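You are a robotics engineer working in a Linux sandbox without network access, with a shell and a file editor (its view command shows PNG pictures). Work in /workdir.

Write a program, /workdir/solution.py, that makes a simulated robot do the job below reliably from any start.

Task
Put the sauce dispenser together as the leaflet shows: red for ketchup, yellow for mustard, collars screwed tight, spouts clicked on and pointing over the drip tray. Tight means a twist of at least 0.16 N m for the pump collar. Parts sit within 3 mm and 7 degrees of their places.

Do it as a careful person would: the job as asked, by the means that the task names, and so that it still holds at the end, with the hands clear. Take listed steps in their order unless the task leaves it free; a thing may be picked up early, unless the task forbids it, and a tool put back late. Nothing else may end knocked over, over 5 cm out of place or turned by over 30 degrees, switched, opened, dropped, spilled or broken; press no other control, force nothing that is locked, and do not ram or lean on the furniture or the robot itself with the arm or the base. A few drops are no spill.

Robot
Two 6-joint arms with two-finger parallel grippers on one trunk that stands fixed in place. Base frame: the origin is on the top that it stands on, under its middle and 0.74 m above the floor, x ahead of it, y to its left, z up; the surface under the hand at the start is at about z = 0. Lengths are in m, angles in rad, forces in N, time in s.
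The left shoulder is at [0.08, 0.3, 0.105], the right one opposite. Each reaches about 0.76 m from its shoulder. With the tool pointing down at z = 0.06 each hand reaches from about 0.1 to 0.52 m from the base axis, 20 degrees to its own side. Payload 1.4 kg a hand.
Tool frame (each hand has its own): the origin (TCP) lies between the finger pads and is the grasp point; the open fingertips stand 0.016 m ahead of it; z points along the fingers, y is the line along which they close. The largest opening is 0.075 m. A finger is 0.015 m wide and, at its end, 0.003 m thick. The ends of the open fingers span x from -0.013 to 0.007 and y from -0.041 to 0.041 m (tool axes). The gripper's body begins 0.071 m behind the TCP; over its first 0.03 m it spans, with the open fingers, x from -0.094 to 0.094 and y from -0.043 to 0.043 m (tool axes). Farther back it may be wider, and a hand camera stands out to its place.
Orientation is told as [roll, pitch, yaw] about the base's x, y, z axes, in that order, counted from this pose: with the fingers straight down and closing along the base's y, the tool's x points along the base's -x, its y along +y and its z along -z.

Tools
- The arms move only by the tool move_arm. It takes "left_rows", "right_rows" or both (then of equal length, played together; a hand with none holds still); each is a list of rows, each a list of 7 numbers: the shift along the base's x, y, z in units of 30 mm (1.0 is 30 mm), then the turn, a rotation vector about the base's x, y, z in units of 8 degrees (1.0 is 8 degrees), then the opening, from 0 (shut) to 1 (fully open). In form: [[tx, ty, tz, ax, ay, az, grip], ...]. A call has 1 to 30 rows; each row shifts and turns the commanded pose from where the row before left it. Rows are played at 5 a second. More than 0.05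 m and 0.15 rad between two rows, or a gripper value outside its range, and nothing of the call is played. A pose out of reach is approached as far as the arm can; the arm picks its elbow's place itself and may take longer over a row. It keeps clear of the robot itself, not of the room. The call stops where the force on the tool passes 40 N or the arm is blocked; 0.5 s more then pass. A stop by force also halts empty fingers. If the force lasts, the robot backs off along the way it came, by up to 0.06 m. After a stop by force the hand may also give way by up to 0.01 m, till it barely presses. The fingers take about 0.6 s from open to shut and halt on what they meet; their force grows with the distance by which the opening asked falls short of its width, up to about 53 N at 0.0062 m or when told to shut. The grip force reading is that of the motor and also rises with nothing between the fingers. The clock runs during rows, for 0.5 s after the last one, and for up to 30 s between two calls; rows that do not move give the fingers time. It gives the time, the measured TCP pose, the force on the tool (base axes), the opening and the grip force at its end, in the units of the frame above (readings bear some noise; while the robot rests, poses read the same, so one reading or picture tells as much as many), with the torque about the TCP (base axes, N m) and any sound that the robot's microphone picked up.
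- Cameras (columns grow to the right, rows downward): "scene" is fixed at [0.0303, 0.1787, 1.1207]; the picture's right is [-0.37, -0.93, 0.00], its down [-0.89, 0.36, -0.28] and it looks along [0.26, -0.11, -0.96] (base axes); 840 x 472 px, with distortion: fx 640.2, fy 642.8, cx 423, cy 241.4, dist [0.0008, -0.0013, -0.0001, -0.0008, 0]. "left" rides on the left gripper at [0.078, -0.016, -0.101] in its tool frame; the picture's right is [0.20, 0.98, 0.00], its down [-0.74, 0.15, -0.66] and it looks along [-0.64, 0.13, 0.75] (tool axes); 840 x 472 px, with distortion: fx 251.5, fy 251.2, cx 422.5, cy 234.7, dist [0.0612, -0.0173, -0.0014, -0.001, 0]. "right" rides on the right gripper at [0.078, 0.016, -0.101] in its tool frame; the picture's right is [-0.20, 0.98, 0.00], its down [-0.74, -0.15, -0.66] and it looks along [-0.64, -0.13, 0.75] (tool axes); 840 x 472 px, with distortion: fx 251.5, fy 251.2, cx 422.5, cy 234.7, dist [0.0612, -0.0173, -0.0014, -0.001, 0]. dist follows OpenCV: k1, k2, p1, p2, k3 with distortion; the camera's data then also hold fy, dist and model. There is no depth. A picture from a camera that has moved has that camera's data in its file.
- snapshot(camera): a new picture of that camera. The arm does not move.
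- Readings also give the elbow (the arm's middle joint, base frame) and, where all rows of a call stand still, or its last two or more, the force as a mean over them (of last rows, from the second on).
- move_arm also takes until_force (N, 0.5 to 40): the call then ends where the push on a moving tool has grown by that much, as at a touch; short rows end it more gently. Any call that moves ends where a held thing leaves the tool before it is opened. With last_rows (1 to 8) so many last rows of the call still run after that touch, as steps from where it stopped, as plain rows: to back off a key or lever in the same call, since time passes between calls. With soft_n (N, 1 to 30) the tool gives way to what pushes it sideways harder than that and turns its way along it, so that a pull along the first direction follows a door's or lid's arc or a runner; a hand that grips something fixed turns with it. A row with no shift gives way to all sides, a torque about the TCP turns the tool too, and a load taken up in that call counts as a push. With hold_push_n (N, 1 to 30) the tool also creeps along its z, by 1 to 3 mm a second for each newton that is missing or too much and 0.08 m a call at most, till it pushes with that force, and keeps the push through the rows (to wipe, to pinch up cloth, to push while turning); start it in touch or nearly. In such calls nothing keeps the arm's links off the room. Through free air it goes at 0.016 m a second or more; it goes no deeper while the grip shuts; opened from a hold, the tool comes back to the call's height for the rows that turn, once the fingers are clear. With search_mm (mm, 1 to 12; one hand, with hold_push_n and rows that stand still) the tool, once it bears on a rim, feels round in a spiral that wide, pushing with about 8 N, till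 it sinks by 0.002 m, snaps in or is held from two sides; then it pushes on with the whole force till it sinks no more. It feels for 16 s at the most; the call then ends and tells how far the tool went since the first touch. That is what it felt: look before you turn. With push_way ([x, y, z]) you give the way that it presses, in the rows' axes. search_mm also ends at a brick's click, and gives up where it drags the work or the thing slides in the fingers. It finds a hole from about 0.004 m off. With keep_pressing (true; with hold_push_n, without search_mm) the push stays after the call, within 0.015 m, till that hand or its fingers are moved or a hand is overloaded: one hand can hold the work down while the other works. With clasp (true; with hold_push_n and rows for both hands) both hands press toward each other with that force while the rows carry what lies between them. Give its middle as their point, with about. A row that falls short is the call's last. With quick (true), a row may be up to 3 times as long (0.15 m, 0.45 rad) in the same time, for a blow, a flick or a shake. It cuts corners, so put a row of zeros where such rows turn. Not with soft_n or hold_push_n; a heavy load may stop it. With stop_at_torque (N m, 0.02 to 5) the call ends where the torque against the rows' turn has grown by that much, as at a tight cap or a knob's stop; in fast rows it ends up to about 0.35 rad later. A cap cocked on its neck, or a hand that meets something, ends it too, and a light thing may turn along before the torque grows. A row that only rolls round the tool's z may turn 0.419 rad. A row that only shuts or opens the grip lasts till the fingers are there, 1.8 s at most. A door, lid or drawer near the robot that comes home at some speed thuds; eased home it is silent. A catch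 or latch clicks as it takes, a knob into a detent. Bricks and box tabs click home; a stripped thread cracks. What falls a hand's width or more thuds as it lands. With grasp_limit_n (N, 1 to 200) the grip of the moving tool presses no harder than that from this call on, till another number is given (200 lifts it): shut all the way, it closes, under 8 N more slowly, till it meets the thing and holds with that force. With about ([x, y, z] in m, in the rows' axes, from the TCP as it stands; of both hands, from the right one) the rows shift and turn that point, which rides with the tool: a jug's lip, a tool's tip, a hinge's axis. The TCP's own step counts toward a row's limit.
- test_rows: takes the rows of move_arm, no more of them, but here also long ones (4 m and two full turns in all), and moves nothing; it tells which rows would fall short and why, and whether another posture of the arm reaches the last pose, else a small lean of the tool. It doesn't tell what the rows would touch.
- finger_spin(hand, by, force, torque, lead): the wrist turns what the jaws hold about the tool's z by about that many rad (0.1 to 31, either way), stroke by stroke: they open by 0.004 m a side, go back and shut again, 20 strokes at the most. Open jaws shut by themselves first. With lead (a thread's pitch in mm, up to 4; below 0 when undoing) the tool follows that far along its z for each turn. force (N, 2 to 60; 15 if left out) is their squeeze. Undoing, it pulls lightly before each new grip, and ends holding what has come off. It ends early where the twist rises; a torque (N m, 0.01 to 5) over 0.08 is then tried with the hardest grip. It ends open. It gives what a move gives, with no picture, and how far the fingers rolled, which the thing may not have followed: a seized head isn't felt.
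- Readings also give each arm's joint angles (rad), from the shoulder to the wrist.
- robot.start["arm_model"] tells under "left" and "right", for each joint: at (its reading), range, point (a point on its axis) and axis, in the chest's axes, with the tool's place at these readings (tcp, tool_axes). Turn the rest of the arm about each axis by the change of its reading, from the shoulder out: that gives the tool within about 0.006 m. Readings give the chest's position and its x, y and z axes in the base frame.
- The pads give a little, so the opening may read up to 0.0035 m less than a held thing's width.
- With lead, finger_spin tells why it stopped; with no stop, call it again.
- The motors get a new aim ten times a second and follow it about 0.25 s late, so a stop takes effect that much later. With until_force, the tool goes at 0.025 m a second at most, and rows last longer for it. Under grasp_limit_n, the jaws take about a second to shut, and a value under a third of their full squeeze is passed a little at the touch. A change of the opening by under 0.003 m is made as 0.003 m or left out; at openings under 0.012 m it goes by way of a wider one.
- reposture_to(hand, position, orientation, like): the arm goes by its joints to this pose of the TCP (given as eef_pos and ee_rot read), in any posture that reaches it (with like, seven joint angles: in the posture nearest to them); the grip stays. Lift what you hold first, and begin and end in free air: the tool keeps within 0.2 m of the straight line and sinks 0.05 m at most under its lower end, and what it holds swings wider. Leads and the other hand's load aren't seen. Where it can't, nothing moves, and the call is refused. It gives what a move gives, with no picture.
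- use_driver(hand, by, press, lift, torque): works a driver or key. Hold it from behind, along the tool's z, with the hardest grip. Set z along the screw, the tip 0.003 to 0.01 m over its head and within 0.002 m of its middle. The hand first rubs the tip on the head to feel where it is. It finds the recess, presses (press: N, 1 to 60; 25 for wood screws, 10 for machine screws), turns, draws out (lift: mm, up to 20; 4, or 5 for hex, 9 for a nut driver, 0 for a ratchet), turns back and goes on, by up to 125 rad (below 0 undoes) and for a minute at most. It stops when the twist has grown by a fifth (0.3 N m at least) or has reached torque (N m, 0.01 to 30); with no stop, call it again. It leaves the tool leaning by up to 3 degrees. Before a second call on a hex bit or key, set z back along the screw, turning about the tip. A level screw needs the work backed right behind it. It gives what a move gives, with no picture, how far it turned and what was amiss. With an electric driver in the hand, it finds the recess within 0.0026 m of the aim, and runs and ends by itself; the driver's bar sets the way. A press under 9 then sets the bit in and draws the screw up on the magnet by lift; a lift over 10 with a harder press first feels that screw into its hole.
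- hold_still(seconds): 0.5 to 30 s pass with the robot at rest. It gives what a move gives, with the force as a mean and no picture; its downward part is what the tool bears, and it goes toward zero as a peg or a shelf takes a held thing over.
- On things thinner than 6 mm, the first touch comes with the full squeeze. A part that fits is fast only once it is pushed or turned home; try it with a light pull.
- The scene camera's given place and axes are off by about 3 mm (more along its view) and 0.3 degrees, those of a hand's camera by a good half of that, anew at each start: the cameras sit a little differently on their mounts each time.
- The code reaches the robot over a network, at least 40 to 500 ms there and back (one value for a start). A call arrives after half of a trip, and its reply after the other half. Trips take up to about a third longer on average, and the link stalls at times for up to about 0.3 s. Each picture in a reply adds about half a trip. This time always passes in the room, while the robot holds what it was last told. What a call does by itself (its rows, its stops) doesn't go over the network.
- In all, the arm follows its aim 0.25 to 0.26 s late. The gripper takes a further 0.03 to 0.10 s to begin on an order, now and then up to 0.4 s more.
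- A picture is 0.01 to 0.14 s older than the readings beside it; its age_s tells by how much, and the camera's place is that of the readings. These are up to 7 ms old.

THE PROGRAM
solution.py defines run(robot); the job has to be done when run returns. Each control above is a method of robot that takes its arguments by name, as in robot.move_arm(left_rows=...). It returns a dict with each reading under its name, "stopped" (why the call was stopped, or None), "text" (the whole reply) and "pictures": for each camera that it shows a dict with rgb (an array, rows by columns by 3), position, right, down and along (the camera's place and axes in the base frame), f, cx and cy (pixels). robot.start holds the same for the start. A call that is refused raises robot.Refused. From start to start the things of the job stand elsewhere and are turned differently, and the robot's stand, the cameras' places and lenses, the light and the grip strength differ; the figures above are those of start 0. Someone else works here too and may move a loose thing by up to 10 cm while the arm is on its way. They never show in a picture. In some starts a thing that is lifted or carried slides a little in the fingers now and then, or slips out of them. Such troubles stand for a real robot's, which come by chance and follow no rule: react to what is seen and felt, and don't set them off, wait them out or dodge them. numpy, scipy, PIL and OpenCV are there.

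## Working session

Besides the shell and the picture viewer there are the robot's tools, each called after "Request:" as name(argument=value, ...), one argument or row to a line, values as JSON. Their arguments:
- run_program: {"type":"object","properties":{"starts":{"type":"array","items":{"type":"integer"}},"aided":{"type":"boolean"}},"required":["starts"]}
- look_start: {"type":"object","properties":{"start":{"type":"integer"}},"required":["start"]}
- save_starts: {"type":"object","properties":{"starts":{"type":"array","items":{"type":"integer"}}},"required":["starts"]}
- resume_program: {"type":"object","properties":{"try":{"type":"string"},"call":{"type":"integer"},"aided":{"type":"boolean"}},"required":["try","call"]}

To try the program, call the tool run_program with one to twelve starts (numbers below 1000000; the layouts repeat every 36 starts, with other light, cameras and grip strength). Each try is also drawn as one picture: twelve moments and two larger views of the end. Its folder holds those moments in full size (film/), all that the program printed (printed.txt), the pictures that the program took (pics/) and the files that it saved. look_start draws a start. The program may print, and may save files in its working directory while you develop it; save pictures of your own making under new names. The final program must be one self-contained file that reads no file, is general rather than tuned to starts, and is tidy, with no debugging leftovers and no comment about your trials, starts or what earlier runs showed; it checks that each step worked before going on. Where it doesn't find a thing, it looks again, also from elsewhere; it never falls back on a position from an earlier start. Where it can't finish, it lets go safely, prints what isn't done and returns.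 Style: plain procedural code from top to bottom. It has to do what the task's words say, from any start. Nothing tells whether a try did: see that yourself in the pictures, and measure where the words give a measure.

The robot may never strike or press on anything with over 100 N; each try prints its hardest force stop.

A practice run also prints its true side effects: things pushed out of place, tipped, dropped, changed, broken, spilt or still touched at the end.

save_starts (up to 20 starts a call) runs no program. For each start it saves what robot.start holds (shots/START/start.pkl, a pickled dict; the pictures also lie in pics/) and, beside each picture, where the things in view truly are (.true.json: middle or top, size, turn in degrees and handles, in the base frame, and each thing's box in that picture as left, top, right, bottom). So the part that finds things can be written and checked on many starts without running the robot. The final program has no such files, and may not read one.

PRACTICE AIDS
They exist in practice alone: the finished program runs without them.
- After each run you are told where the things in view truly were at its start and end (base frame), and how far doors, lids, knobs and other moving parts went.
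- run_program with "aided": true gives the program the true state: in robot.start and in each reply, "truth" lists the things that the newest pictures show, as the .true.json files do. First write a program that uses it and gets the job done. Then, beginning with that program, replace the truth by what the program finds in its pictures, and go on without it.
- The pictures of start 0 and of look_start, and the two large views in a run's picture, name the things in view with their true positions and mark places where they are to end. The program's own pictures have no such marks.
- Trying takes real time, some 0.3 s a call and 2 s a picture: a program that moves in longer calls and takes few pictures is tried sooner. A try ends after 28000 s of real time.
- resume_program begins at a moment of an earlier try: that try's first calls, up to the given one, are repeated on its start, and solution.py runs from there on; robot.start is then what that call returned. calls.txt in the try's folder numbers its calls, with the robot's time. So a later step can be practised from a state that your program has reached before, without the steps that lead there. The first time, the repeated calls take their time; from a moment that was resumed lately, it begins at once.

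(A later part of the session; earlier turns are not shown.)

```bash
cd /workdir && grep -H "walls" runs/031_*/dbg.txt | cut -c1-120; cat src/a_head.py src/b_shapes.py src/c_arm.py
```

```text
runs/031_start12/dbg.txt:[245 380s]   walls 2.3792051135680254 1.7020594232738453 -3.334883013195025
runs/031_start18/dbg.txt:[121 235s]   walls 1.7216144170160153 4.568850285872245 -2.285316625117231
runs/031_start23/dbg.txt:[118 238s]   walls 1.2703195433739627 1.8577492514518166 -3.7408005874694226
runs/031_start25/dbg.txt:[195 366s]   walls -3.168454634654247 2.5550801183889837 -5.376853694818537
runs/031_start30/dbg.txt:[115 256s]   walls 0.5437116773584078 4.0955316195941425 -2.1806665560852587
runs/031_start49/dbg.txt:[118 234s]   walls 1.1072267288502329 3.108309290386038 -4.659901773589506
runs/031_start53/dbg.txt:[125 234s]   walls 3.610394424073557 4.840466630534341 -2.53075353028058
runs/031_start6/dbg.txt:[128 219s]   walls 2.62956658858636 4.058241255450956 -1.2512821100870568
runs/031_start7/dbg.txt:[197 323s]   walls 2.780764392270721 0.9642635820491102 -1.938106204283682
"""Assembles the sauce dispenser in the leaflet's order.

Poses are 4x4 matrices in a frame whose z = 0 is the table top. The scene camera maps
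the table, the hand cameras calibrate the arms on that map, and every part is then
picked, lined up over its place by sight, fitted and checked.
"""
from itertools import chain, combinations, islice
from types import SimpleNamespace

import cv2
import numpy as np
from scipy import ndimage
from scipy.linalg import block_diag
from scipy.spatial.transform import Rotation

MM, DEG = 0.001, np.pi / 180
SIDE, OTHER = {"left": 1.0, "right": -1.0}, {"left": "right", "right": "left"}
S = SimpleNamespace()  # all that the program knows about the robot and the table


# ---------------------------------------------------------------- geometry

def shift(x=0.0, y=0.0, z=0.0):
    T = np.tile(np.eye(4), np.broadcast(x, y, z).shape + (1, 1))
    T[..., 0, 3], T[..., 1, 3], T[..., 2, 3] = x, y, z
    return T


def turn(axis, angle):
    i, j = {"x": (1, 2), "y": (2, 0), "z": (0, 1)}[axis]
    T = np.tile(np.eye(4), np.shape(angle) + (1, 1))
    T[..., i, i] = T[..., j, j] = np.cos(angle)
    T[..., j, i], T[..., i, j] = np.sin(angle), -np.sin(angle)
    return T


def pose(place, axes):
    T = shift(*place)
    T[:3, :3] = axes
    return T


def apply(T, points):
    return points @ np.swapaxes(T[..., :3, :3], -1, -2) + (T[..., None, :3, 3] if T.ndim > 2 else T[:3, 3])


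def nudged(T, step):
    """T shifted by step[:3] and turned about its own origin by step[3:], in the outer axes."""
    return pose(T[:3, 3] + step[:3], cv2.Rodrigues(np.array(step[3:], float))[0] @ T[:3, :3])


def difference(T, origin):
    """The step that nudges origin to T."""
    return np.r_[T[:3, 3] - origin[:3, 3], Rotation.from_matrix(T[:3, :3] @ origin[:3, :3].T).as_rotvec()]


def axes_along(direction):
    z = direction / norm(direction)
    x = np.cross([0, 1, 0] if abs(z[1]) < 0.9 else [1, 0, 0], z)
    x /= norm(x)
    return np.array([x, np.cross(z, x), z]).T


def heading(T):
    return np.arctan2(T[1, 0], T[0, 0])


def leaning(T):
    return np.arccos(np.clip(T[2, 2], -1, 1))


inv, norm = np.linalg.inv, np.linalg.norm
DOWN = turn("y", np.pi)


# ---------------------------------------------------------------- the parts' shapes (mm)

def solid(form, T, size):
    return SimpleNamespace(form=form, T=T, back=inv(T), size=np.array(size, float) * MM)


def cylinder(radius, z0, z1, x=0, y=0, top=None):
    return solid("cylinder", shift(x * MM, y * MM, z0 * MM), [radius, top or radius, z1 - z0])


def tube(radius, a, b):
    along = np.subtract(b, a)
    return solid("cylinder", pose(np.multiply(a, MM), axes_along(along)), [radius, radius, norm(along)])


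def box(low, high):
    return solid("box", shift(*np.add(low, high) / 2 * MM), np.subtract(high, low) / 2)


def ring(radius, z, x=0, y=0):
    return solid("ring", shift(x * MM, y * MM, z * MM), [radius])


def rim(x, y, z):
    return solid("rim", shift(z=z * MM), [x, y, 0])


SHAPES = {
    "dispenser": [box([-115, -18.4, 0], [115, 81.6, 90]), box([-99.7, -81.5, 0], [99.7, -18.4, 10.3])]
    + [s for x in (-60, 60) for s in (cylinder(24, 90, 104, x, 31.6), ring(18.4, 104, x, 31.6))],
    "tray": [box([-93.6, -23.6, 2.5], [93.6, 23.6, 22]), rim(92, 22, 22)],
    "barrel": [cylinder(18, 2.3, 75), cylinder(23, 75, 79), cylinder(18, 79, 97), ring(13.9, 97),
               cylinder(15.8, 0, 2.3, top=18)],
    "ball": [solid("sphere", shift(z=9.5 * MM), [9.5])],
    "spring": [cylinder(12.7, 0.3, 39.7)],
    "plunger": [cylinder(10.8, 0, 2.3, top=13), cylinder(13, 2.3, 16), cylinder(6.8, 16, 78), cylinder(6.8, 78, 80, top=5)],
    "collar": [cylinder(29, 0, 18.7), cylinder(29, 18.7, 23, top=23.7), cylinder(23.7, 23, 40), ring(7.4, 40), ring(24.7, 0)],
    "spout": [cylinder(17, 0, 26), cylinder(17, 26, 30, top=14), tube(4.2, [0, 0, 19.5], [0, -73, 19.5]),
              tube(4.2, [0, -73, 19.5], [0, -81, 9.3])],
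    "rest": [box([-50, -20, 0], [50, 20, 14])],
}
NOZZLE = np.r_[np.linspace([0, -22, 19.5], [0, -70, 19.5], 13), np.linspace([0, -74, 18], [0, -79, 12], 3)] * MM  # its middle line
LABELS = {"red": box([-105, -18.7, 50], [-15, -18.4, 75]), "yellow": box([15, -18.7, 50], [105, -18.4, 75])}
SHAPES["dispenser"] += LABELS.values()
PLACES = {"front": shift(0, -51.7 * MM), "red": shift(-60 * MM, 31.6 * MM), "yellow": shift(60 * MM, 31.6 * MM)}

ANGLES = (np.arange(48) + 0.5) * 2 * np.pi / 48
CIRCLE = np.c_[np.cos(ANGLES), np.sin(ANGLES), 0 * ANGLES]
CORNERS = np.array([[x, y, z] for x in (-1, 1) for y in (-1, 1) for z in (-1, 1)], float)
BOX_EDGES = [(a, b) for a in CORNERS for b in CORNERS if (b >= a).all() and (b - a).sum() == 2]
RIM_EDGES = [(a, b) for a, b in BOX_EDGES if b[2] < 0]


def corners(s):
    """Points whose convex hull is the solid."""
    if s.form == "box":
        return apply(s.T, np.vstack([np.linspace(a, b, 9) for a, b in BOX_EDGES]) * s.size)
    if s.form == "sphere":
        return apply(s.T, np.vstack([CIRCLE[::3] * np.cos(a) + [0, 0, np.sin(a)] for a in np.arange(-3, 4) / 2]) * s.size)
    return apply(s.T, np.vstack([CIRCLE[::2] * s.size[0], CIRCLE[::2] * s.size[1] + [0, 0, s.size[2]]]))


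SOLIDS = {kind: [s for s in shape if s.form not in ("ring", "rim")] for kind, shape in SHAPES.items()}  # the others are mere edges
HULLS = {kind: [corners(s) for s in solids] for kind, solids in SOLIDS.items()}
POINTS = {kind: np.vstack(hulls) for kind, hulls in HULLS.items()}
MIDDLE = {kind: (points.min(0) + points.max(0)) / 2 for kind, points in POINTS.items()}
RADIUS = {kind: norm(points - MIDDLE[kind], axis=1).max() for kind, points in POINTS.items()}


def on_its_side(kind, slope):
    T = turn("y", (90 - slope) * DEG) @ shift(*-MIDDLE[kind])
    return shift(z=-apply(T, POINTS[kind])[:, 2].min()) @ T


LYING = {kind: on_its_side(kind, slope) for kind, slope in (("barrel", 3.9), ("plunger", -5.7), ("spring", 0), ("collar", 0))}
UPTURNED_COLLAR = on_its_side("collar", -90)


def distance_to(kind, points):
    """Signed distance of points (in the part's frame) from the part."""
    nearest = np.full(points.shape[:-1], np.inf)
    for s in SOLIDS[kind]:
        p = apply(s.back, points)
        if s.form == "box":
            d = abs(p) - s.size
        elif s.form == "sphere":
            d = norm(p, axis=-1, keepdims=True) - s.size
        else:
            d = np.stack([norm(p[..., :2], axis=-1) - s.size[:2].max(), abs(p[..., 2] - s.size[2] / 2) - s.size[2] / 2], -1)
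        nearest = np.minimum(nearest, norm(np.maximum(d, 0), axis=-1) + np.minimum(d.max(-1), 0))
    return nearest


def hides(kind, points, eye):
    """Which points the part hides from the eye (all in the part's frame)."""
    hidden = np.zeros(len(points), bool)
    for s in SOLIDS[kind]:
        p = apply(s.back, points)
        ray = apply(s.back, eye) - p + 1e-12
        enter, leave = np.zeros(len(p)), np.ones(len(p))
        slabs = []
        if s.form == "box":
            slabs = [(k, 2e-5 - s.size[k], s.size[k] - 2e-5) for k in range(3)]
        else:
            n = 3 if s.form == "sphere" else 2
            a, b = (ray[:, :n] ** 2).sum(1), (p[:, :n] * ray[:, :n]).sum(1)
            root = np.sqrt(np.maximum(b * b - a * ((p[:, :n] ** 2).sum(1) - (s.size[:2].min() - 2e-4) ** 2), 0))
            enter, leave = np.maximum(enter, (-b - root) / a), np.minimum(leave, (root - b) / a)
            if n == 2:
                slabs = [(2, 2e-5, s.size[2] - 2e-5)]
        for k, low, high in slabs:
            t0, t1 = (low - p[:, k]) / ray[:, k], (high - p[:, k]) / ray[:, k]
            enter, leave = np.maximum(enter, np.minimum(t0, t1)), np.minimum(leave, np.maximum(t0, t1))
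        hidden |= leave > enter + 1e-6
    return hidden


def mirrored_horizon(eye):
    """On a mirror ball of radius 1: the border of the part that doesn't show the table."""
    normals = eye / norm(eye) + CIRCLE
    return normals / norm(normals, axis=1, keepdims=True)


def outline(kind, eye):
    """The part's edges and silhouette as seen from the eye: points, and steps to their neighbours."""
    points, steps = [], []
    for s in SHAPES[kind]:
        e = apply(s.back, eye)
        rings, lines = [], []
        if s.form == "ring":
            rings = [CIRCLE * s.size]
        elif s.form == "sphere":
            rings = [mirrored_horizon(e) * s.size]
        elif s.form in ("box", "rim"):
            lines = np.array(BOX_EDGES if s.form == "box" else RIM_EDGES) * s.size
        else:
            rings = [CIRCLE * s.size[0], CIRCLE * s.size[1] + [0, 0, s.size[2]]]
            for side in (-1, 1):
                a = np.arctan2(e[1], e[0]) + side * np.arccos(min(1, s.size[0] / (norm(e[:2]) + 1e-9)))
                out = np.array([np.cos(a), np.sin(a), 0])
                lines.append((out * s.size[0], out * s.size[1] + [0, 0, s.size[2]]))
        for r in rings:
            points.append(apply(s.T, r))
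            steps.append((np.roll(r, -1, 0) - np.roll(r, 1, 0)) / 2 @ s.T[:3, :3].T)
        for a, b in lines:
            n = min(int(norm(b - a) / (2.5 * MM)), 40)
            if n:
                points.append(apply(s.T, a + (b - a) * (np.arange(n)[:, None] + 0.5) / n))
                steps.append(np.tile(s.T[:3, :3] @ (b - a) / n, (n, 1)))
    return np.vstack(points), np.vstack(steps)


def new_thing(kind, colour):
    """state is loose, held or fitted; a fitted part has a place, and a seat in the dispenser's frame."""
    return SimpleNamespace(kind=kind, colour=colour, T=np.eye(4), state="loose", place=None, may_lie=False, sought=False)


def middle_of(thing):
    return apply(thing.T, MIDDLE[thing.kind])


def lowest(thing):
    return apply(thing.T, POINTS[thing.kind])[:, 2].min()


def lying(T):
    return leaning(T) > 45 * DEG


# ---------------------------------------------------------------- the arms

# Joints: base, shoulder, elbow, wrist pitch, wrist yaw, roll.
SHOULDER, UPPER_ARM, FOREARM, FOREARM_BEND, WRIST = shift(0.02, 0, 0.1053), 0.264, 0.2522, 0.2405, 0.0742
TCP_ON_WRIST = shift(0.0445, 0, 0.166)
JOINT_LOW = np.array([-2.58, -1.535, 0.3, -1.535, -1.535, -2.059])
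JOINT_HIGH = np.array([2.58, 2.059, 3.05, 1.535, 1.535, 2.059])
FRICTION = np.array([6.5, 22, 17, 22, 15, 11]) * 1e-3  # how far a moving joint trails its command
DROOP = np.array([0, -4, 1, -1, 0, 0]) * 1e-3  # where the command lies when friction bears nothing
KICK = np.array([14, 40, 31, 39, 30, 24]) * 1e-3  # the short pulse that just frees a joint
JUMP = np.array([3, 3.5, 4, 2.5, 2, 2.5]) * 1e-3  # how unevenly it then moves
STIFFNESS = np.array([80, 80, 80, 10, 10, 10.0])
SAG = np.array([0.4, 0.4, 0.7]) * DEG
FULL_OPENING = 0.075
# Calibration of an arm: joint offsets, shift of its base, shift and turn of its camera.
ARM_DOUBT = np.r_[np.array([0.5, 0.5, 0.5, 3, 3, 3]) * DEG, [15 * MM] * 3, [1.5 * MM] * 3, [0.2 * DEG] * 3]


def base_of(hand):
    return np.array([0.06, 0.3 * SIDE[hand], 0.0])


def links(hand, q):
    """Frames at the shoulder, the elbow, the wrist's pitch joint, its middle, and the tool."""
    shoulder = shift(*base_of(hand)) @ turn("z", q[..., 0]) @ SHOULDER @ turn("y", q[..., 1])
    elbow = shoulder @ shift(z=UPPER_ARM) @ turn("y", q[..., 2] - FOREARM_BEND)
    pitch = elbow @ shift(z=FOREARM) @ turn("y", q[..., 3] + FOREARM_BEND)
    wrist = pitch @ shift(z=WRIST)
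    return shoulder, elbow, pitch, wrist, wrist @ turn("x", -q[..., 4]) @ turn("z", -q[..., 5]) @ TCP_ON_WRIST


def solve_joints(hand, T):
    """Inverse of links(). For a pose out of reach, the elbow comes out beyond its range."""
    w = (T @ inv(TCP_ON_WRIST))[..., :3, 3] - base_of(hand)
    swing = np.arctan2(w[..., 1], w[..., 0])
    local = turn("z", -swing) @ T
    pitch = np.arctan2(local[..., 0, 2], local[..., 2, 2]) % (2 * np.pi)
    x = np.hypot(w[..., 0], w[..., 1]) - SHOULDER[0, 3] - WRIST * np.sin(pitch)
    z = w[..., 2] - SHOULDER[2, 3] - WRIST * np.cos(pitch)
    cosine = (x * x + z * z - UPPER_ARM ** 2 - FOREARM ** 2) / (2 * UPPER_ARM * FOREARM)
    bend = np.arccos(np.clip(cosine, -1, 1))
    lift = np.arctan2(x, z) - np.arctan2(FOREARM * np.sin(bend), UPPER_ARM + FOREARM * np.cos(bend))
    return np.stack([swing, lift, bend + FOREARM_BEND, pitch - lift - bend - FOREARM_BEND,
                     np.arcsin(np.clip(local[..., 1, 2], -1, 1)), -np.arctan2(local[..., 1, 0], local[..., 1, 1])], -1)


def joint_room(q):
    return np.minimum(q - JOINT_LOW, JOINT_HIGH - q).min(-1)


def joint_error(q, calibration):
    """True joint angles less the read ones."""
    lever = np.sin(np.cumsum(q[..., 1:4], -1) - [0, FOREARM_BEND, 0])
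    error = np.zeros(q.shape) + calibration[:6]
    error[..., 1:4] += SAG * lever @ np.array([[0.6, 0, 0], [0.4, 1, 0], [0, 0, 1]])
    return error


def true_links(hand, q, calibration=None):
    calibration = S.calibration[hand] if calibration is None else calibration
    base = S.slack[hand] @ shift(*calibration[6:9])
    return [base @ T for T in links(hand, q + joint_error(q, calibration))]


def tool_at(hand, q):
    return true_links(hand, q)[-1]


def joints_for(hand, T):
    """The joint readings at which the tool truly stands at T."""
    calibration = S.calibration[hand]
    q = solve_joints(hand, shift(*-calibration[6:9]) @ inv(S.slack[hand]) @ T)
    return q - joint_error(q - joint_error(q, calibration), calibration)


def camera_at(hand, q, calibration):
    return true_links(hand, q, calibration)[-1] @ nudged(S.mount[hand], calibration[9:])


def jacobian(hand, point):
    """How a point that rides on the tool shifts and turns with each joint."""
    frames = tool_at(hand, S.q[hand] + np.vstack([np.zeros(6), np.eye(6) * 1e-5])) @ shift(*point)
    return np.array([difference(T, frames[0]) for T in frames[1:]]).T / 1e-5


# Balls (x, y, z, radius in mm) that fill the robot. A finger's y counts from its pad.
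FINGER_BALLS = np.array([[2, 1, 12, 4], [2, 1, 3, 5], [-7, 1, 2, 5], [1, 2, -12, 7], [-14, 2, -12, 7],
                         [-2, 5, -28, 10], [-20, 5, -28, 10], [-5, 10, -45, 13], [-28, 10, -45, 13],
                         [-7, 12, -60, 14], [-30, 12, -60, 14], [-55, 12, -62, 14]]) * MM
BODY_BALLS = np.array([[x, y, -80, 18] for x in (-10, -44, -78) for y in (-28, 0, 28)]
                      + [[-44.5, 0, z, 34] for z in (-112, -140, -170)]
                      + [[84, -17, -107, 17], [52, -12, -114, 11], [25, -8, -120, 11], [0, -4, -125, 11]]) * MM
LINK_BALLS = [np.array(balls) * MM for balls in (
    [[0, 0, -50, 48], [0, 0, 0, 50], [0, 0, 60, 42], [0, 0, 115, 38], [0, 0, 170, 42], [0, 0, 220, 52]],
    [[0, 0, 0, 54], [-40, 0, 40, 45], [-45, 0, 90, 38], [-32, 0, 140, 36], [-18, 0, 190, 38]],
    [[0, 0, 0, 46]], [[-55, 0, -5, 42]])]
ARM_BALL_COUNT = sum(len(balls) for balls in LINK_BALLS)
TRUNK_BALLS = np.array([[0, 0, 15, 52]] + [[min(0, (100 - z) * 0.325), 0, z, 42 if z < 120 else 30] for z in range(60, 900, 30)]) * MM


def hand_balls(hand, opening):
    finger = FINGER_BALLS + [0, opening / 2, 0, 0]
    return np.vstack([finger, finger * [1, -1, 1, 1], BODY_BALLS * [1, SIDE[hand], 1, 1]])


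def arm_balls(hand, q, on_tool):
    groups = LINK_BALLS + [on_tool]
    centres = [apply(T, balls[:, :3]) for T, balls in zip(true_links(hand, q), groups)]
    return np.concatenate(centres, -2), np.concatenate([balls[:, 3] for balls in groups])
```

```bash
cd /workdir && cat src/d_motion.py src/e_sight.py
```

```text
# ---------------------------------------------------------------- moving

def read_pose(reply, hand):
    axes = Rotation.from_euler("xyz", reply[hand + "_ee_rot"]).as_matrix()
    return pose(reply[hand + "_eef_pos"], axes) @ DOWN


def take_readings(reply):
    S.reply = reply
    S.snaps += "snap" in reply["text"] or "click" in reply["text"]
    for hand in SIDE:
        S.q[hand] = solve_joints(hand, read_pose(reply, hand))
        S.opening[hand] = reply[hand + "_opening"]
        if S.held[hand]:
            S.held[hand].T = tool_now(hand) @ S.held[hand].in_hand


def begin(robot):
    S.robot, S.snaps, S.scene_error, S.room = robot, 0, np.zeros(6), np.ones(MAP_SIZE)
    S.things, S.missing, S.ghosts, S.failed = [], [new_thing(*wanted) for wanted in WANTED], [], []
    S.dispenser = S.missing[0]
    S.q, S.opening, S.held, S.synced = {}, {}, dict.fromkeys(SIDE), dict.fromkeys(SIDE, False)
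    S.grip = dict.fromkeys(SIDE, 1.0)
    S.kick = {hand: np.array([KICK, KICK]) for hand in SIDE}
    S.calibration = {hand: np.zeros(15) for hand in SIDE}
    S.slack = {hand: np.eye(4) for hand in SIDE}  # what the last picture showed of an arm's remaining error
    take_readings(robot.start)
    S.home, S.command = dict(S.q), dict(S.q)
    S.mount = {hand: inv(read_pose(robot.start, hand)) @ camera_pose(robot.start["pictures"][hand]) for hand in SIDE}


def tool_now(hand):
    return tool_at(hand, S.q[hand])


def rows_through(hand, commands):
    """Rows of move_arm that take the commanded joint angles through the given ones."""
    rows, before = [], S.command[hand]
    for q in np.clip(commands, JOINT_LOW + 0.004, JOINT_HIGH - 0.004):
        for count in range(1, 200):
            poses = links(hand, np.linspace(before, q, count + 1))[-1]
            shifts = np.diff(poses[:, :3, 3], axis=0)
            turns = Rotation.from_matrix(poses[1:, :3, :3] @ np.swapaxes(poses[:-1, :3, :3], 1, 2)).as_rotvec()
            if norm(shifts, axis=1).max() < 0.048 and norm(turns, axis=1).max() < 0.145:
                break
        rows += np.c_[shifts / 0.03, turns / (8 * DEG), [S.grip[hand]] * count].tolist()
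        before = q
    S.command[hand] = before
    return rows


def send(hand, commands, **options):
    """Plays joint commands. False if the call was cut short; the command is then no longer known."""
    rows = rows_through(hand, commands)
    for k in range(0, len(rows), 30):
        take_readings(S.robot.move_arm(**{hand + "_rows": rows[k:k + 30]}, **options))
        astray = k + 30 >= len(rows) and abs(S.q[hand] - S.command[hand]).max() > 0.35
        if S.reply["stopped"] or "would meet" in S.reply["text"] or astray:
            S.command, S.synced = dict(S.q), dict.fromkeys(SIDE, False)
            return False
    return True


def resync(hand):
    """Where the command isn't known: commands the pose that the hand has."""
    if S.synced[hand]:
        return
    q = np.clip(S.q[hand], JOINT_LOW + 0.05, JOINT_HIGH - 0.05)
    T = links(hand, q)[-1]
    angles = Rotation.from_matrix((T @ inv(DOWN))[:3, :3]).as_euler("xyz")
    try:
        take_readings(S.robot.reposture_to(hand=hand, position=T[:3, 3].tolist(), orientation=angles.tolist(),
                                           like=S.reply[hand + "_joint angles"]))
    except S.robot.Refused:
        return
    S.command[hand], S.synced[hand] = q, True


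def leading(hand, path):
    """Commands for a path of joint readings, each leading its joint by the friction."""
    before, lead, commands = S.q[hand], np.zeros(6), []
    for q in path:
        moving = abs(q - before) > 2.5e-3
        lead = np.where(moving, np.sign(q - before) * FRICTION, lead)
        before = np.where(moving, q, before)
        commands.append(q + lead)
    return np.array(commands + commands[-1:]) + DROOP


def follow(hand, path):
    """Moves along a path of joint readings. The last command lies where friction holds the joints best."""
    resync(hand)
    return send(hand, [*leading(hand, path), path[-1] + DROOP])


def relax(hand):
    resync(hand)
    send(hand, [S.q[hand] + DROOP])


def line_to(hand, goal, step=12 * MM):
    """Joint readings along the straight line to the goal, or None if it leaves the arm's reach."""
    start = tool_now(hand)
    whole = difference(goal, start)
    count = int(max(norm(whole[:3]) / step, norm(whole[3:]) / (6 * step))) + 1
    path = joints_for(hand, np.array([nudged(start, whole * min(k / (count - 0.6), 1)) for k in range(1, count + 1)]))
    return path if joint_room(path).min() > -0.03 else None


def glide(hand, goal, step=12 * MM):
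    path = line_to(hand, goal, step)
    return path is not None and follow(hand, path)


def pulse(hand, steps):
    """Jogs joints by small steps: a short command past their stiction, then back to rest."""
    resync(hand)
    start, way = S.q[hand], np.sign(steps)
    which = (way > 0).astype(int), np.arange(6)
    rest = start + DROOP + steps
    send(hand, [rest + way * S.kick[hand][which], rest])
    short = (start + steps - S.q[hand]) * way
    S.kick[hand][which] = np.clip(S.kick[hand][which] + np.clip(0.8 * short, -4e-3, 4e-3), 0.6 * KICK, 1.6 * KICK)


JOINT_SETS = [list(joints) for n in (1, 2, 3, 4) for joints in combinations(range(6), n)]


def trim(hand, goal, point, weights):
    """Brings a point of the tool nearer to where the goal pose has it, by the joints that do so most surely.

    weights (6x6) says how much each part of the error matters.
    """
    J = weights @ jacobian(hand, point)
    wanted = weights @ difference(goal @ shift(*point), tool_now(hand) @ shift(*point))
    options = []
    for joints in JOINT_SETS:
        steps = np.zeros(6)
        steps[joints] = np.linalg.lstsq(J[:, joints], wanted, rcond=None)[0]
        scatter = norm(J, axis=0) * (steps != 0) * (JUMP + 0.2 * abs(steps))
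        options.append((norm(J @ steps - wanted) ** 2 + 0.5 * scatter @ scatter, steps))
    steps = min(options, key=lambda option: option[0])[1]
    pulse(hand, steps * min(1, 0.03 / abs(steps).max()))


def settle(hand, goal, within=1.5 * MM, tries=6):
    """Brings the tool to the goal by its readings. Gives by how much it misses it."""
    weights = np.diag([1, 1, 1, 0.03, 0.03, 0.03])
    for attempt in range(tries + 1):
        miss = norm(weights @ difference(goal, tool_now(hand)))
        if miss < within * (1 + 0.15 * attempt) or attempt == tries:
            return miss
        S.synced[hand] &= attempt != 3
        if miss > 9 * MM:
            glide(hand, goal)
        else:
            trim(hand, goal, np.zeros(3), weights)


def set_grip(hand, opening, force=200):
    S.grip[hand] = float(np.clip(opening / FULL_OPENING, 0, 1))
    take_readings(S.robot.move_arm(**{hand + "_rows": [[0.0] * 6 + [S.grip[hand]]] * 2}, grasp_limit_n=force))


# ---------------------------------------------------------------- pictures

FINGER_HULLS = [np.array(points) * MM for points in (
    [[7, 0, 16], [7, 3, 16], [-4, 0, 15], [-4, 3, 15], [8, 0, -15], [8, 7, -15], [-22, 0, -15], [-22, 7, -15]],
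    [[8, 0, -15], [8, 7, -15], [-22, 0, -15], [-22, 7, -15], [8, 25, -53], [8, 26, -70], [8, 0, -70], [-55, 0, -70],
     [-55, 26, -70]])]
BODY_HULL = corners(box([-94, -48, -110], [8, 48, -63]))


def camera_pose(picture):
    axes = np.array([picture["right"], picture["down"], picture["along"]]).T
    return pose(picture["position"], Rotation.from_matrix(axes).as_matrix())


def project(view, points):
    p = (points - view.T[:3, 3]) @ view.T[:3, :3]
    xy = p[..., :2] / np.maximum(p[..., 2:], 1e-3)
    x, y = xy[..., 0], xy[..., 1]
    k1, k2, p1, p2, k3 = view.dist
    r2 = np.minimum(x * x + y * y, 4.2)
    scale = 1 + r2 * (k1 + r2 * (k2 + r2 * k3))
    bent = np.stack([x * scale + 2 * p1 * x * y + p2 * (r2 + 2 * x * x),
                     y * scale + p1 * (r2 + 2 * y * y) + 2 * p2 * x * y], -1)
    return np.clip(bent * view.f + view.centre, -3000, 3000)


def depth_in(view, points):
    return (points - view.T[:3, 3]) @ view.T[:3, 2]


def at_pixels(image, pixels, outside=0):
    x, y = np.round(pixels[..., 0]).astype(int), np.round(pixels[..., 1]).astype(int)
    inside = (x >= 2) & (y >= 2) & (x < image.shape[1] - 2) & (y < image.shape[0] - 2)
    return np.where(inside, image[y * inside, x * inside], outside)


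def paint(mask, pixels, value=1):
    cv2.fillConvexPoly(mask, cv2.convexHull(np.round(pixels * 16).astype(np.int32)), value, shift=4)


def robot_mask(view):
    """The pixels that the robot may cover."""
    mask = np.zeros(view.image.shape[:2], np.uint8)
    groups = [(TRUNK_BALLS[:, :3], TRUNK_BALLS[:, 3])]
    for hand in SIDE:
        centres, radii = arm_balls(hand, S.q[hand], hand_balls(hand, S.opening[hand]))
        if hand == view.camera:
            tool = view.T @ inv(nudged(S.mount[hand], S.calibration[hand][9:]))
            fingers = [(hull + [0, S.opening[hand] / 2, 0]) * [1, s, 1] for hull in FINGER_HULLS for s in (-1, 1)]
            for hull in fingers + [BODY_HULL]:
                paint(mask, project(view, apply(tool, hull)))
            centres, radii = centres[:6], radii[:6]
        else:
            radii = radii + np.where(np.arange(len(radii)) < ARM_BALL_COUNT, 15, 8) * MM
        groups.append((centres, radii))
        plate = base_of(hand) + CORNERS * [0.04, 0.105, 0.002]
        if depth_in(view, plate).min() > 0.02:
            paint(mask, project(view, plate))
    for centres, radii in groups:
        for centre, radius in zip(centres - view.T[:3, 3], radii):
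            if centre @ view.T[:3, 2] > 1.2 * radius:
                rim = CIRCLE[::3] @ axes_along(centre).T * radius / np.sqrt(1 - (radius / norm(centre)) ** 2)
                paint(mask, project(view, view.T[:3, 3] + centre + rim))
    return cv2.dilate(mask, np.ones((3, 3) if view.camera == "scene" else (7, 7))) > 0


def view_of(camera, picture):
    view = SimpleNamespace(camera=camera, image=cv2.GaussianBlur(picture["rgb"].astype(np.float32), (0, 0), 0.6),
                           f=np.array([picture["f"], picture.get("fy", picture["f"])]),
                           centre=np.array([picture["cx"], picture["cy"]]), dist=picture.get("dist", np.zeros(5)),
                           given=camera_pose(picture), tones=None)
    if camera == "scene":
        view.T = nudged(view.given, S.scene_error)
    else:
        view.q = S.q[camera] = solve_joints(camera, view.given @ inv(S.mount[camera]))
        view.T = camera_at(camera, view.q, S.calibration[camera])
        if S.held[camera]:
            S.held[camera].T = tool_now(camera) @ S.held[camera].in_hand
    view.robot = robot_mask(view)
    view.n = D.n  #DEV
    return view


def look(camera):
    return view_of(camera, S.robot.snapshot(camera=camera)["pictures"][camera])


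# ---------------------------------------------------------------- fitting shapes to edges

SWELL = {"spring": 1.0}  # by how many pixels a whole outline may look wider or narrower; a quarter for the rest
TRUST = 0.1  # neighbouring edge points err alike, so each counts for this much of a measurement
SHINY = ("ball", "spring")  # these mirror their surroundings and show few true edges


def in_the_way(view, points, but):
    """Which points other things hide."""
    eye, hidden = view.T[:3, 3], np.zeros(len(points), bool)
    rays = (points - eye) / norm(points - eye, axis=1, keepdims=True)
    for thing in S.things:
        near = norm(np.cross(rays, middle_of(thing) - eye), axis=1) < RADIUS[thing.kind]
        if thing is not but and near.any():
            back = inv(thing.T)
            hidden[near] |= hides(thing.kind, apply(back, points[near]), apply(back, eye))
    return hidden


def edge_offsets(view, pixels, normals, reach, outermost):
    """Along each normal: the distance to the likeliest edge in the picture, and its strength."""
    pitch = 0.5 if reach <= 6 else 1.0
    along = np.arange(-reach - 1, reach + 1.01, pitch)
    profile = 0
    for side in (-1, 0, 1):
        grid = ((pixels + side * normals[:, ::-1] * [1, -1])[:, None] + along[:, None] * normals[:, None]).astype(np.float32)
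        profile = profile + cv2.remap(view.image, grid, None, cv2.INTER_LINEAR, borderMode=cv2.BORDER_REPLICATE) / 3
    slope = norm(profile[:, 2:] - profile[:, :-2], axis=2) / (2 * pitch)
    before, here, after, along = slope[:, :-2], slope[:, 1:-1], slope[:, 2:], along[2:-2]
    merit = ((here >= before) & (here > after)) * np.sqrt(here)
    merit = np.minimum(merit, 3) * np.exp(along / 2 / reach) if outermost else merit * np.exp(-(along / reach) ** 2)
    best = np.arange(len(pixels)), merit.argmax(1)
    a, b, c = before[best], here[best], after[best]
    return along[best[1]] + pitch * np.clip(0.5 * (a - c) / np.minimum(a - 2 * b + c, -1e-6), -0.5, 0.5), b * (merit[best] > 0)


def sharp_edges(kind, points, steps, eye):
    """Of a part's edges, those with something farther off behind them: its silhouette, and the near inside of the tray's rim."""
    across = np.cross(steps, points - eye)
    sides = (points - eye) @ (across / norm(across, axis=1, keepdims=True)).T
    sharp = np.minimum(sides.max(0), -sides.min(0)) < 0.3 * MM
    if kind == "tray":
        inner = (abs(points[:, :2]) < POINTS[kind].max(0)[:2] - MM).all(1)
        sharp = np.where(inner, across[:, 2] * np.cross(steps, points)[:, 2] < 0, sharp)
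    return sharp


def edge_terms(view, thing, pivot, reach):
    """For the thing's visible edges: how they move as it shifts and turns about the pivot, and where the picture has them."""
    eye = apply(inv(thing.T), view.T[:3, 3])
    local, steps = outline(thing.kind, eye)
    points = apply(thing.T, local)
    pixels = project(view, points)
    seen = ~at_pixels(view.robot, pixels, True)
    if seen.sum() < 8:
        return None
    tangents = (project(view, points + 0.1 * steps @ thing.T[:3, :3].T) - pixels) * 10
    length = norm(tangents, axis=1) + 1e-9
    normals = tangents[:, ::-1] * [1, -1] / length[:, None]
    normals *= np.sign(((pixels - pixels.mean(0)) * normals).sum(1, keepdims=True))
    if thing.kind in ("tray", *SHINY):
        seen &= sharp_edges(thing.kind, local, steps, eye)
    seen[seen] = ~hides(thing.kind, local[seen], eye)
    seen[seen] = ~in_the_way(view, points[seen], thing)
    if seen.sum() < 8:
        return None
    points, pixels, normals = points[seen], pixels[seen], normals[seen]
    pull = np.stack([((project(view, points + 1e-5 * e) - pixels) * normals).sum(1) / 1e-5 for e in np.eye(3)], 1)
    offsets, strength = edge_offsets(view, pixels, normals, reach, thing.kind in SHINY)
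    return SimpleNamespace(J=np.c_[pull, np.cross(points - pivot, pull)], offsets=offsets, strength=strength,
                           points=points, pixels=pixels, normals=normals, spacing=np.minimum(length[seen] / 3, 1))


def all_edges(view, things, pivot, reach):
    found = [terms for terms in (edge_terms(view, thing, pivot, reach) for thing in things) if terms]
    return found and SimpleNamespace(**{name: np.concatenate([getattr(t, name) for t in found]) for name in vars(found[0])})


def edge_scorer(view, things):
    """The things' visible edge points, and a function that rates pixels for them by the edges that the picture has near there."""
    terms = all_edges(view, things, np.zeros(3), 2)
    if not terms:
        return np.zeros((0, 3)), lambda pixels: pixels.sum((-1, -2))
    dx, dy = (cv2.Sobel(view.image, -1, *d) / 8 for d in ((1, 0), (0, 1)))
    maps = [cv2.GaussianBlur(np.minimum(norm(dx * np.cos(a) + dy * np.sin(a), axis=2), 8), (0, 0), 3) for a in np.arange(4) * np.pi / 4]
    maps = np.array([m - across for m, across in zip(maps, maps[2:] + maps[:2])]) * ~view.robot
    bins = np.round(np.arctan2(terms.normals[::2, 1], terms.normals[::2, 0]) * 4 / np.pi).astype(int) % 4

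    def rate(pixels):
        x, y = np.moveaxis(np.clip(pixels, 0, np.array(maps.shape[:0:-1]) - 1).astype(int), -1, 0)
        return maps[bins, y, x] @ terms.spacing[::2]

    return terms.points[::2], rate


def confirmed(found):
    """The share of the expected edges that the picture shows."""
    return sum(t.spacing @ ((abs(t.offsets) < 0.9) & (t.strength > 2.5)) for t in found) / (1 + sum(t.spacing.sum() for t in found))


def robust(terms, residuals, reach):
    return terms.spacing * np.minimum(terms.strength / 8, 1) ** 2 / 0.6 ** 2 / (1 + (residuals / (0.35 * reach)) ** 2) ** 2


def refine(view, things, frame, doubt, start=np.zeros(6), reaches=(5, 3, 2, 2)):
    """The motion that lays the things, moved as one, over the picture's edges.

    doubt is the spread of its shift (mm) and turn (degrees) in the frame's axes, about the
    frame's origin. Also gives the share of the expected edges that the picture then confirms.
    """
    axes = np.kron(np.eye(2), frame[:3, :3])
    swell = SWELL.get(things[0].kind, 0.25)
    belief = block_diag(axes @ np.diag(np.multiply(doubt, [MM] * 3 + [DEG] * 3) ** -2) @ axes.T, swell ** -2)
    moved, x, match = SimpleNamespace(**vars(view)), np.array(start), 0.0
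    for reach in reaches:
        moved.T = frame @ inv(nudged(frame, x)) @ view.T
        terms = all_edges(moved, things, frame[:3, 3], reach)
        if not terms:
            break
        J, step = np.c_[terms.J, np.ones(len(terms.J))], np.zeros(7)
        for _ in range(4):
            weighted = J.T * robust(terms, terms.offsets - J @ step, reach) * TRUST
            step = np.linalg.solve(weighted @ J + belief, weighted @ terms.offsets - belief @ np.r_[x, 0])
        terms.offsets -= np.clip(step[6], -2 * swell, 2 * swell)
        x, match = x + step[:6], confirmed([terms])
    return nudged(frame, x) @ inv(frame), match


def likely_starts(view, things, frame, doubt):
    """Of many motions within about twice the doubt, some unlike ones that lay the things over edges."""
    points, rate = edge_scorer(view, things)
    spread = np.where(np.greater(doubt, 1), doubt, 0) * ([2 * MM] * 3 + [2 * DEG] * 3)
    steps = np.random.default_rng(0).normal(size=(4000, 6)) * spread @ np.kron(np.eye(2), frame[:3, :3].T)

    def pixels_after(steps):
        return project(view, points + steps[:, None, :3] + np.cross(steps[:, None, 3:], points - frame[:3, 3]))

    merits = np.concatenate([rate(pixels_after(some)) for some in np.split(steps, 20)])
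    steps = steps[np.argsort(-merits)[:150 if len(points) else 0]]
    pixels, chosen = pixels_after(steps), []
    for k in range(len(steps)):
        if len(chosen) < 8 and all(norm(pixels[k] - pixels[other], axis=1).mean() > 5 for other in chosen):
            chosen.append(k)
    return steps[chosen]


def refit(view, things, frame, doubt, start, enough=0.65):
    """refine(), but where the fit is poor it is tried again from other starts."""
    fits = [refine(view, things, frame, doubt, start, (7, 4, 2, 2))]
    if fits[0][1] < enough:
        fits += [refine(view, things, frame, np.multiply(doubt, 2), other, (7, 4, 2, 2)) for other in likely_starts(view, things, frame, doubt)]
        log("    refit", things[0].kind, np.round([fit[1] for fit in fits], 2))  #DEV
    best = max(fits, key=lambda fit: fit[1])
    return best if best[1] > fits[0][1] + 0.05 else fits[0]


def fit_near(view, thing, nominal, frame, doubt, enough=0.55):
    """Fits the thing to the picture, from where it is believed to be and drawn toward the nominal pose."""
    start = difference(thing.T @ inv(nominal) @ frame, frame)
    thing.T = nominal
    motion, match = refit(view, [thing], frame, doubt, start, enough)
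    thing.T = motion @ nominal
    return match
```

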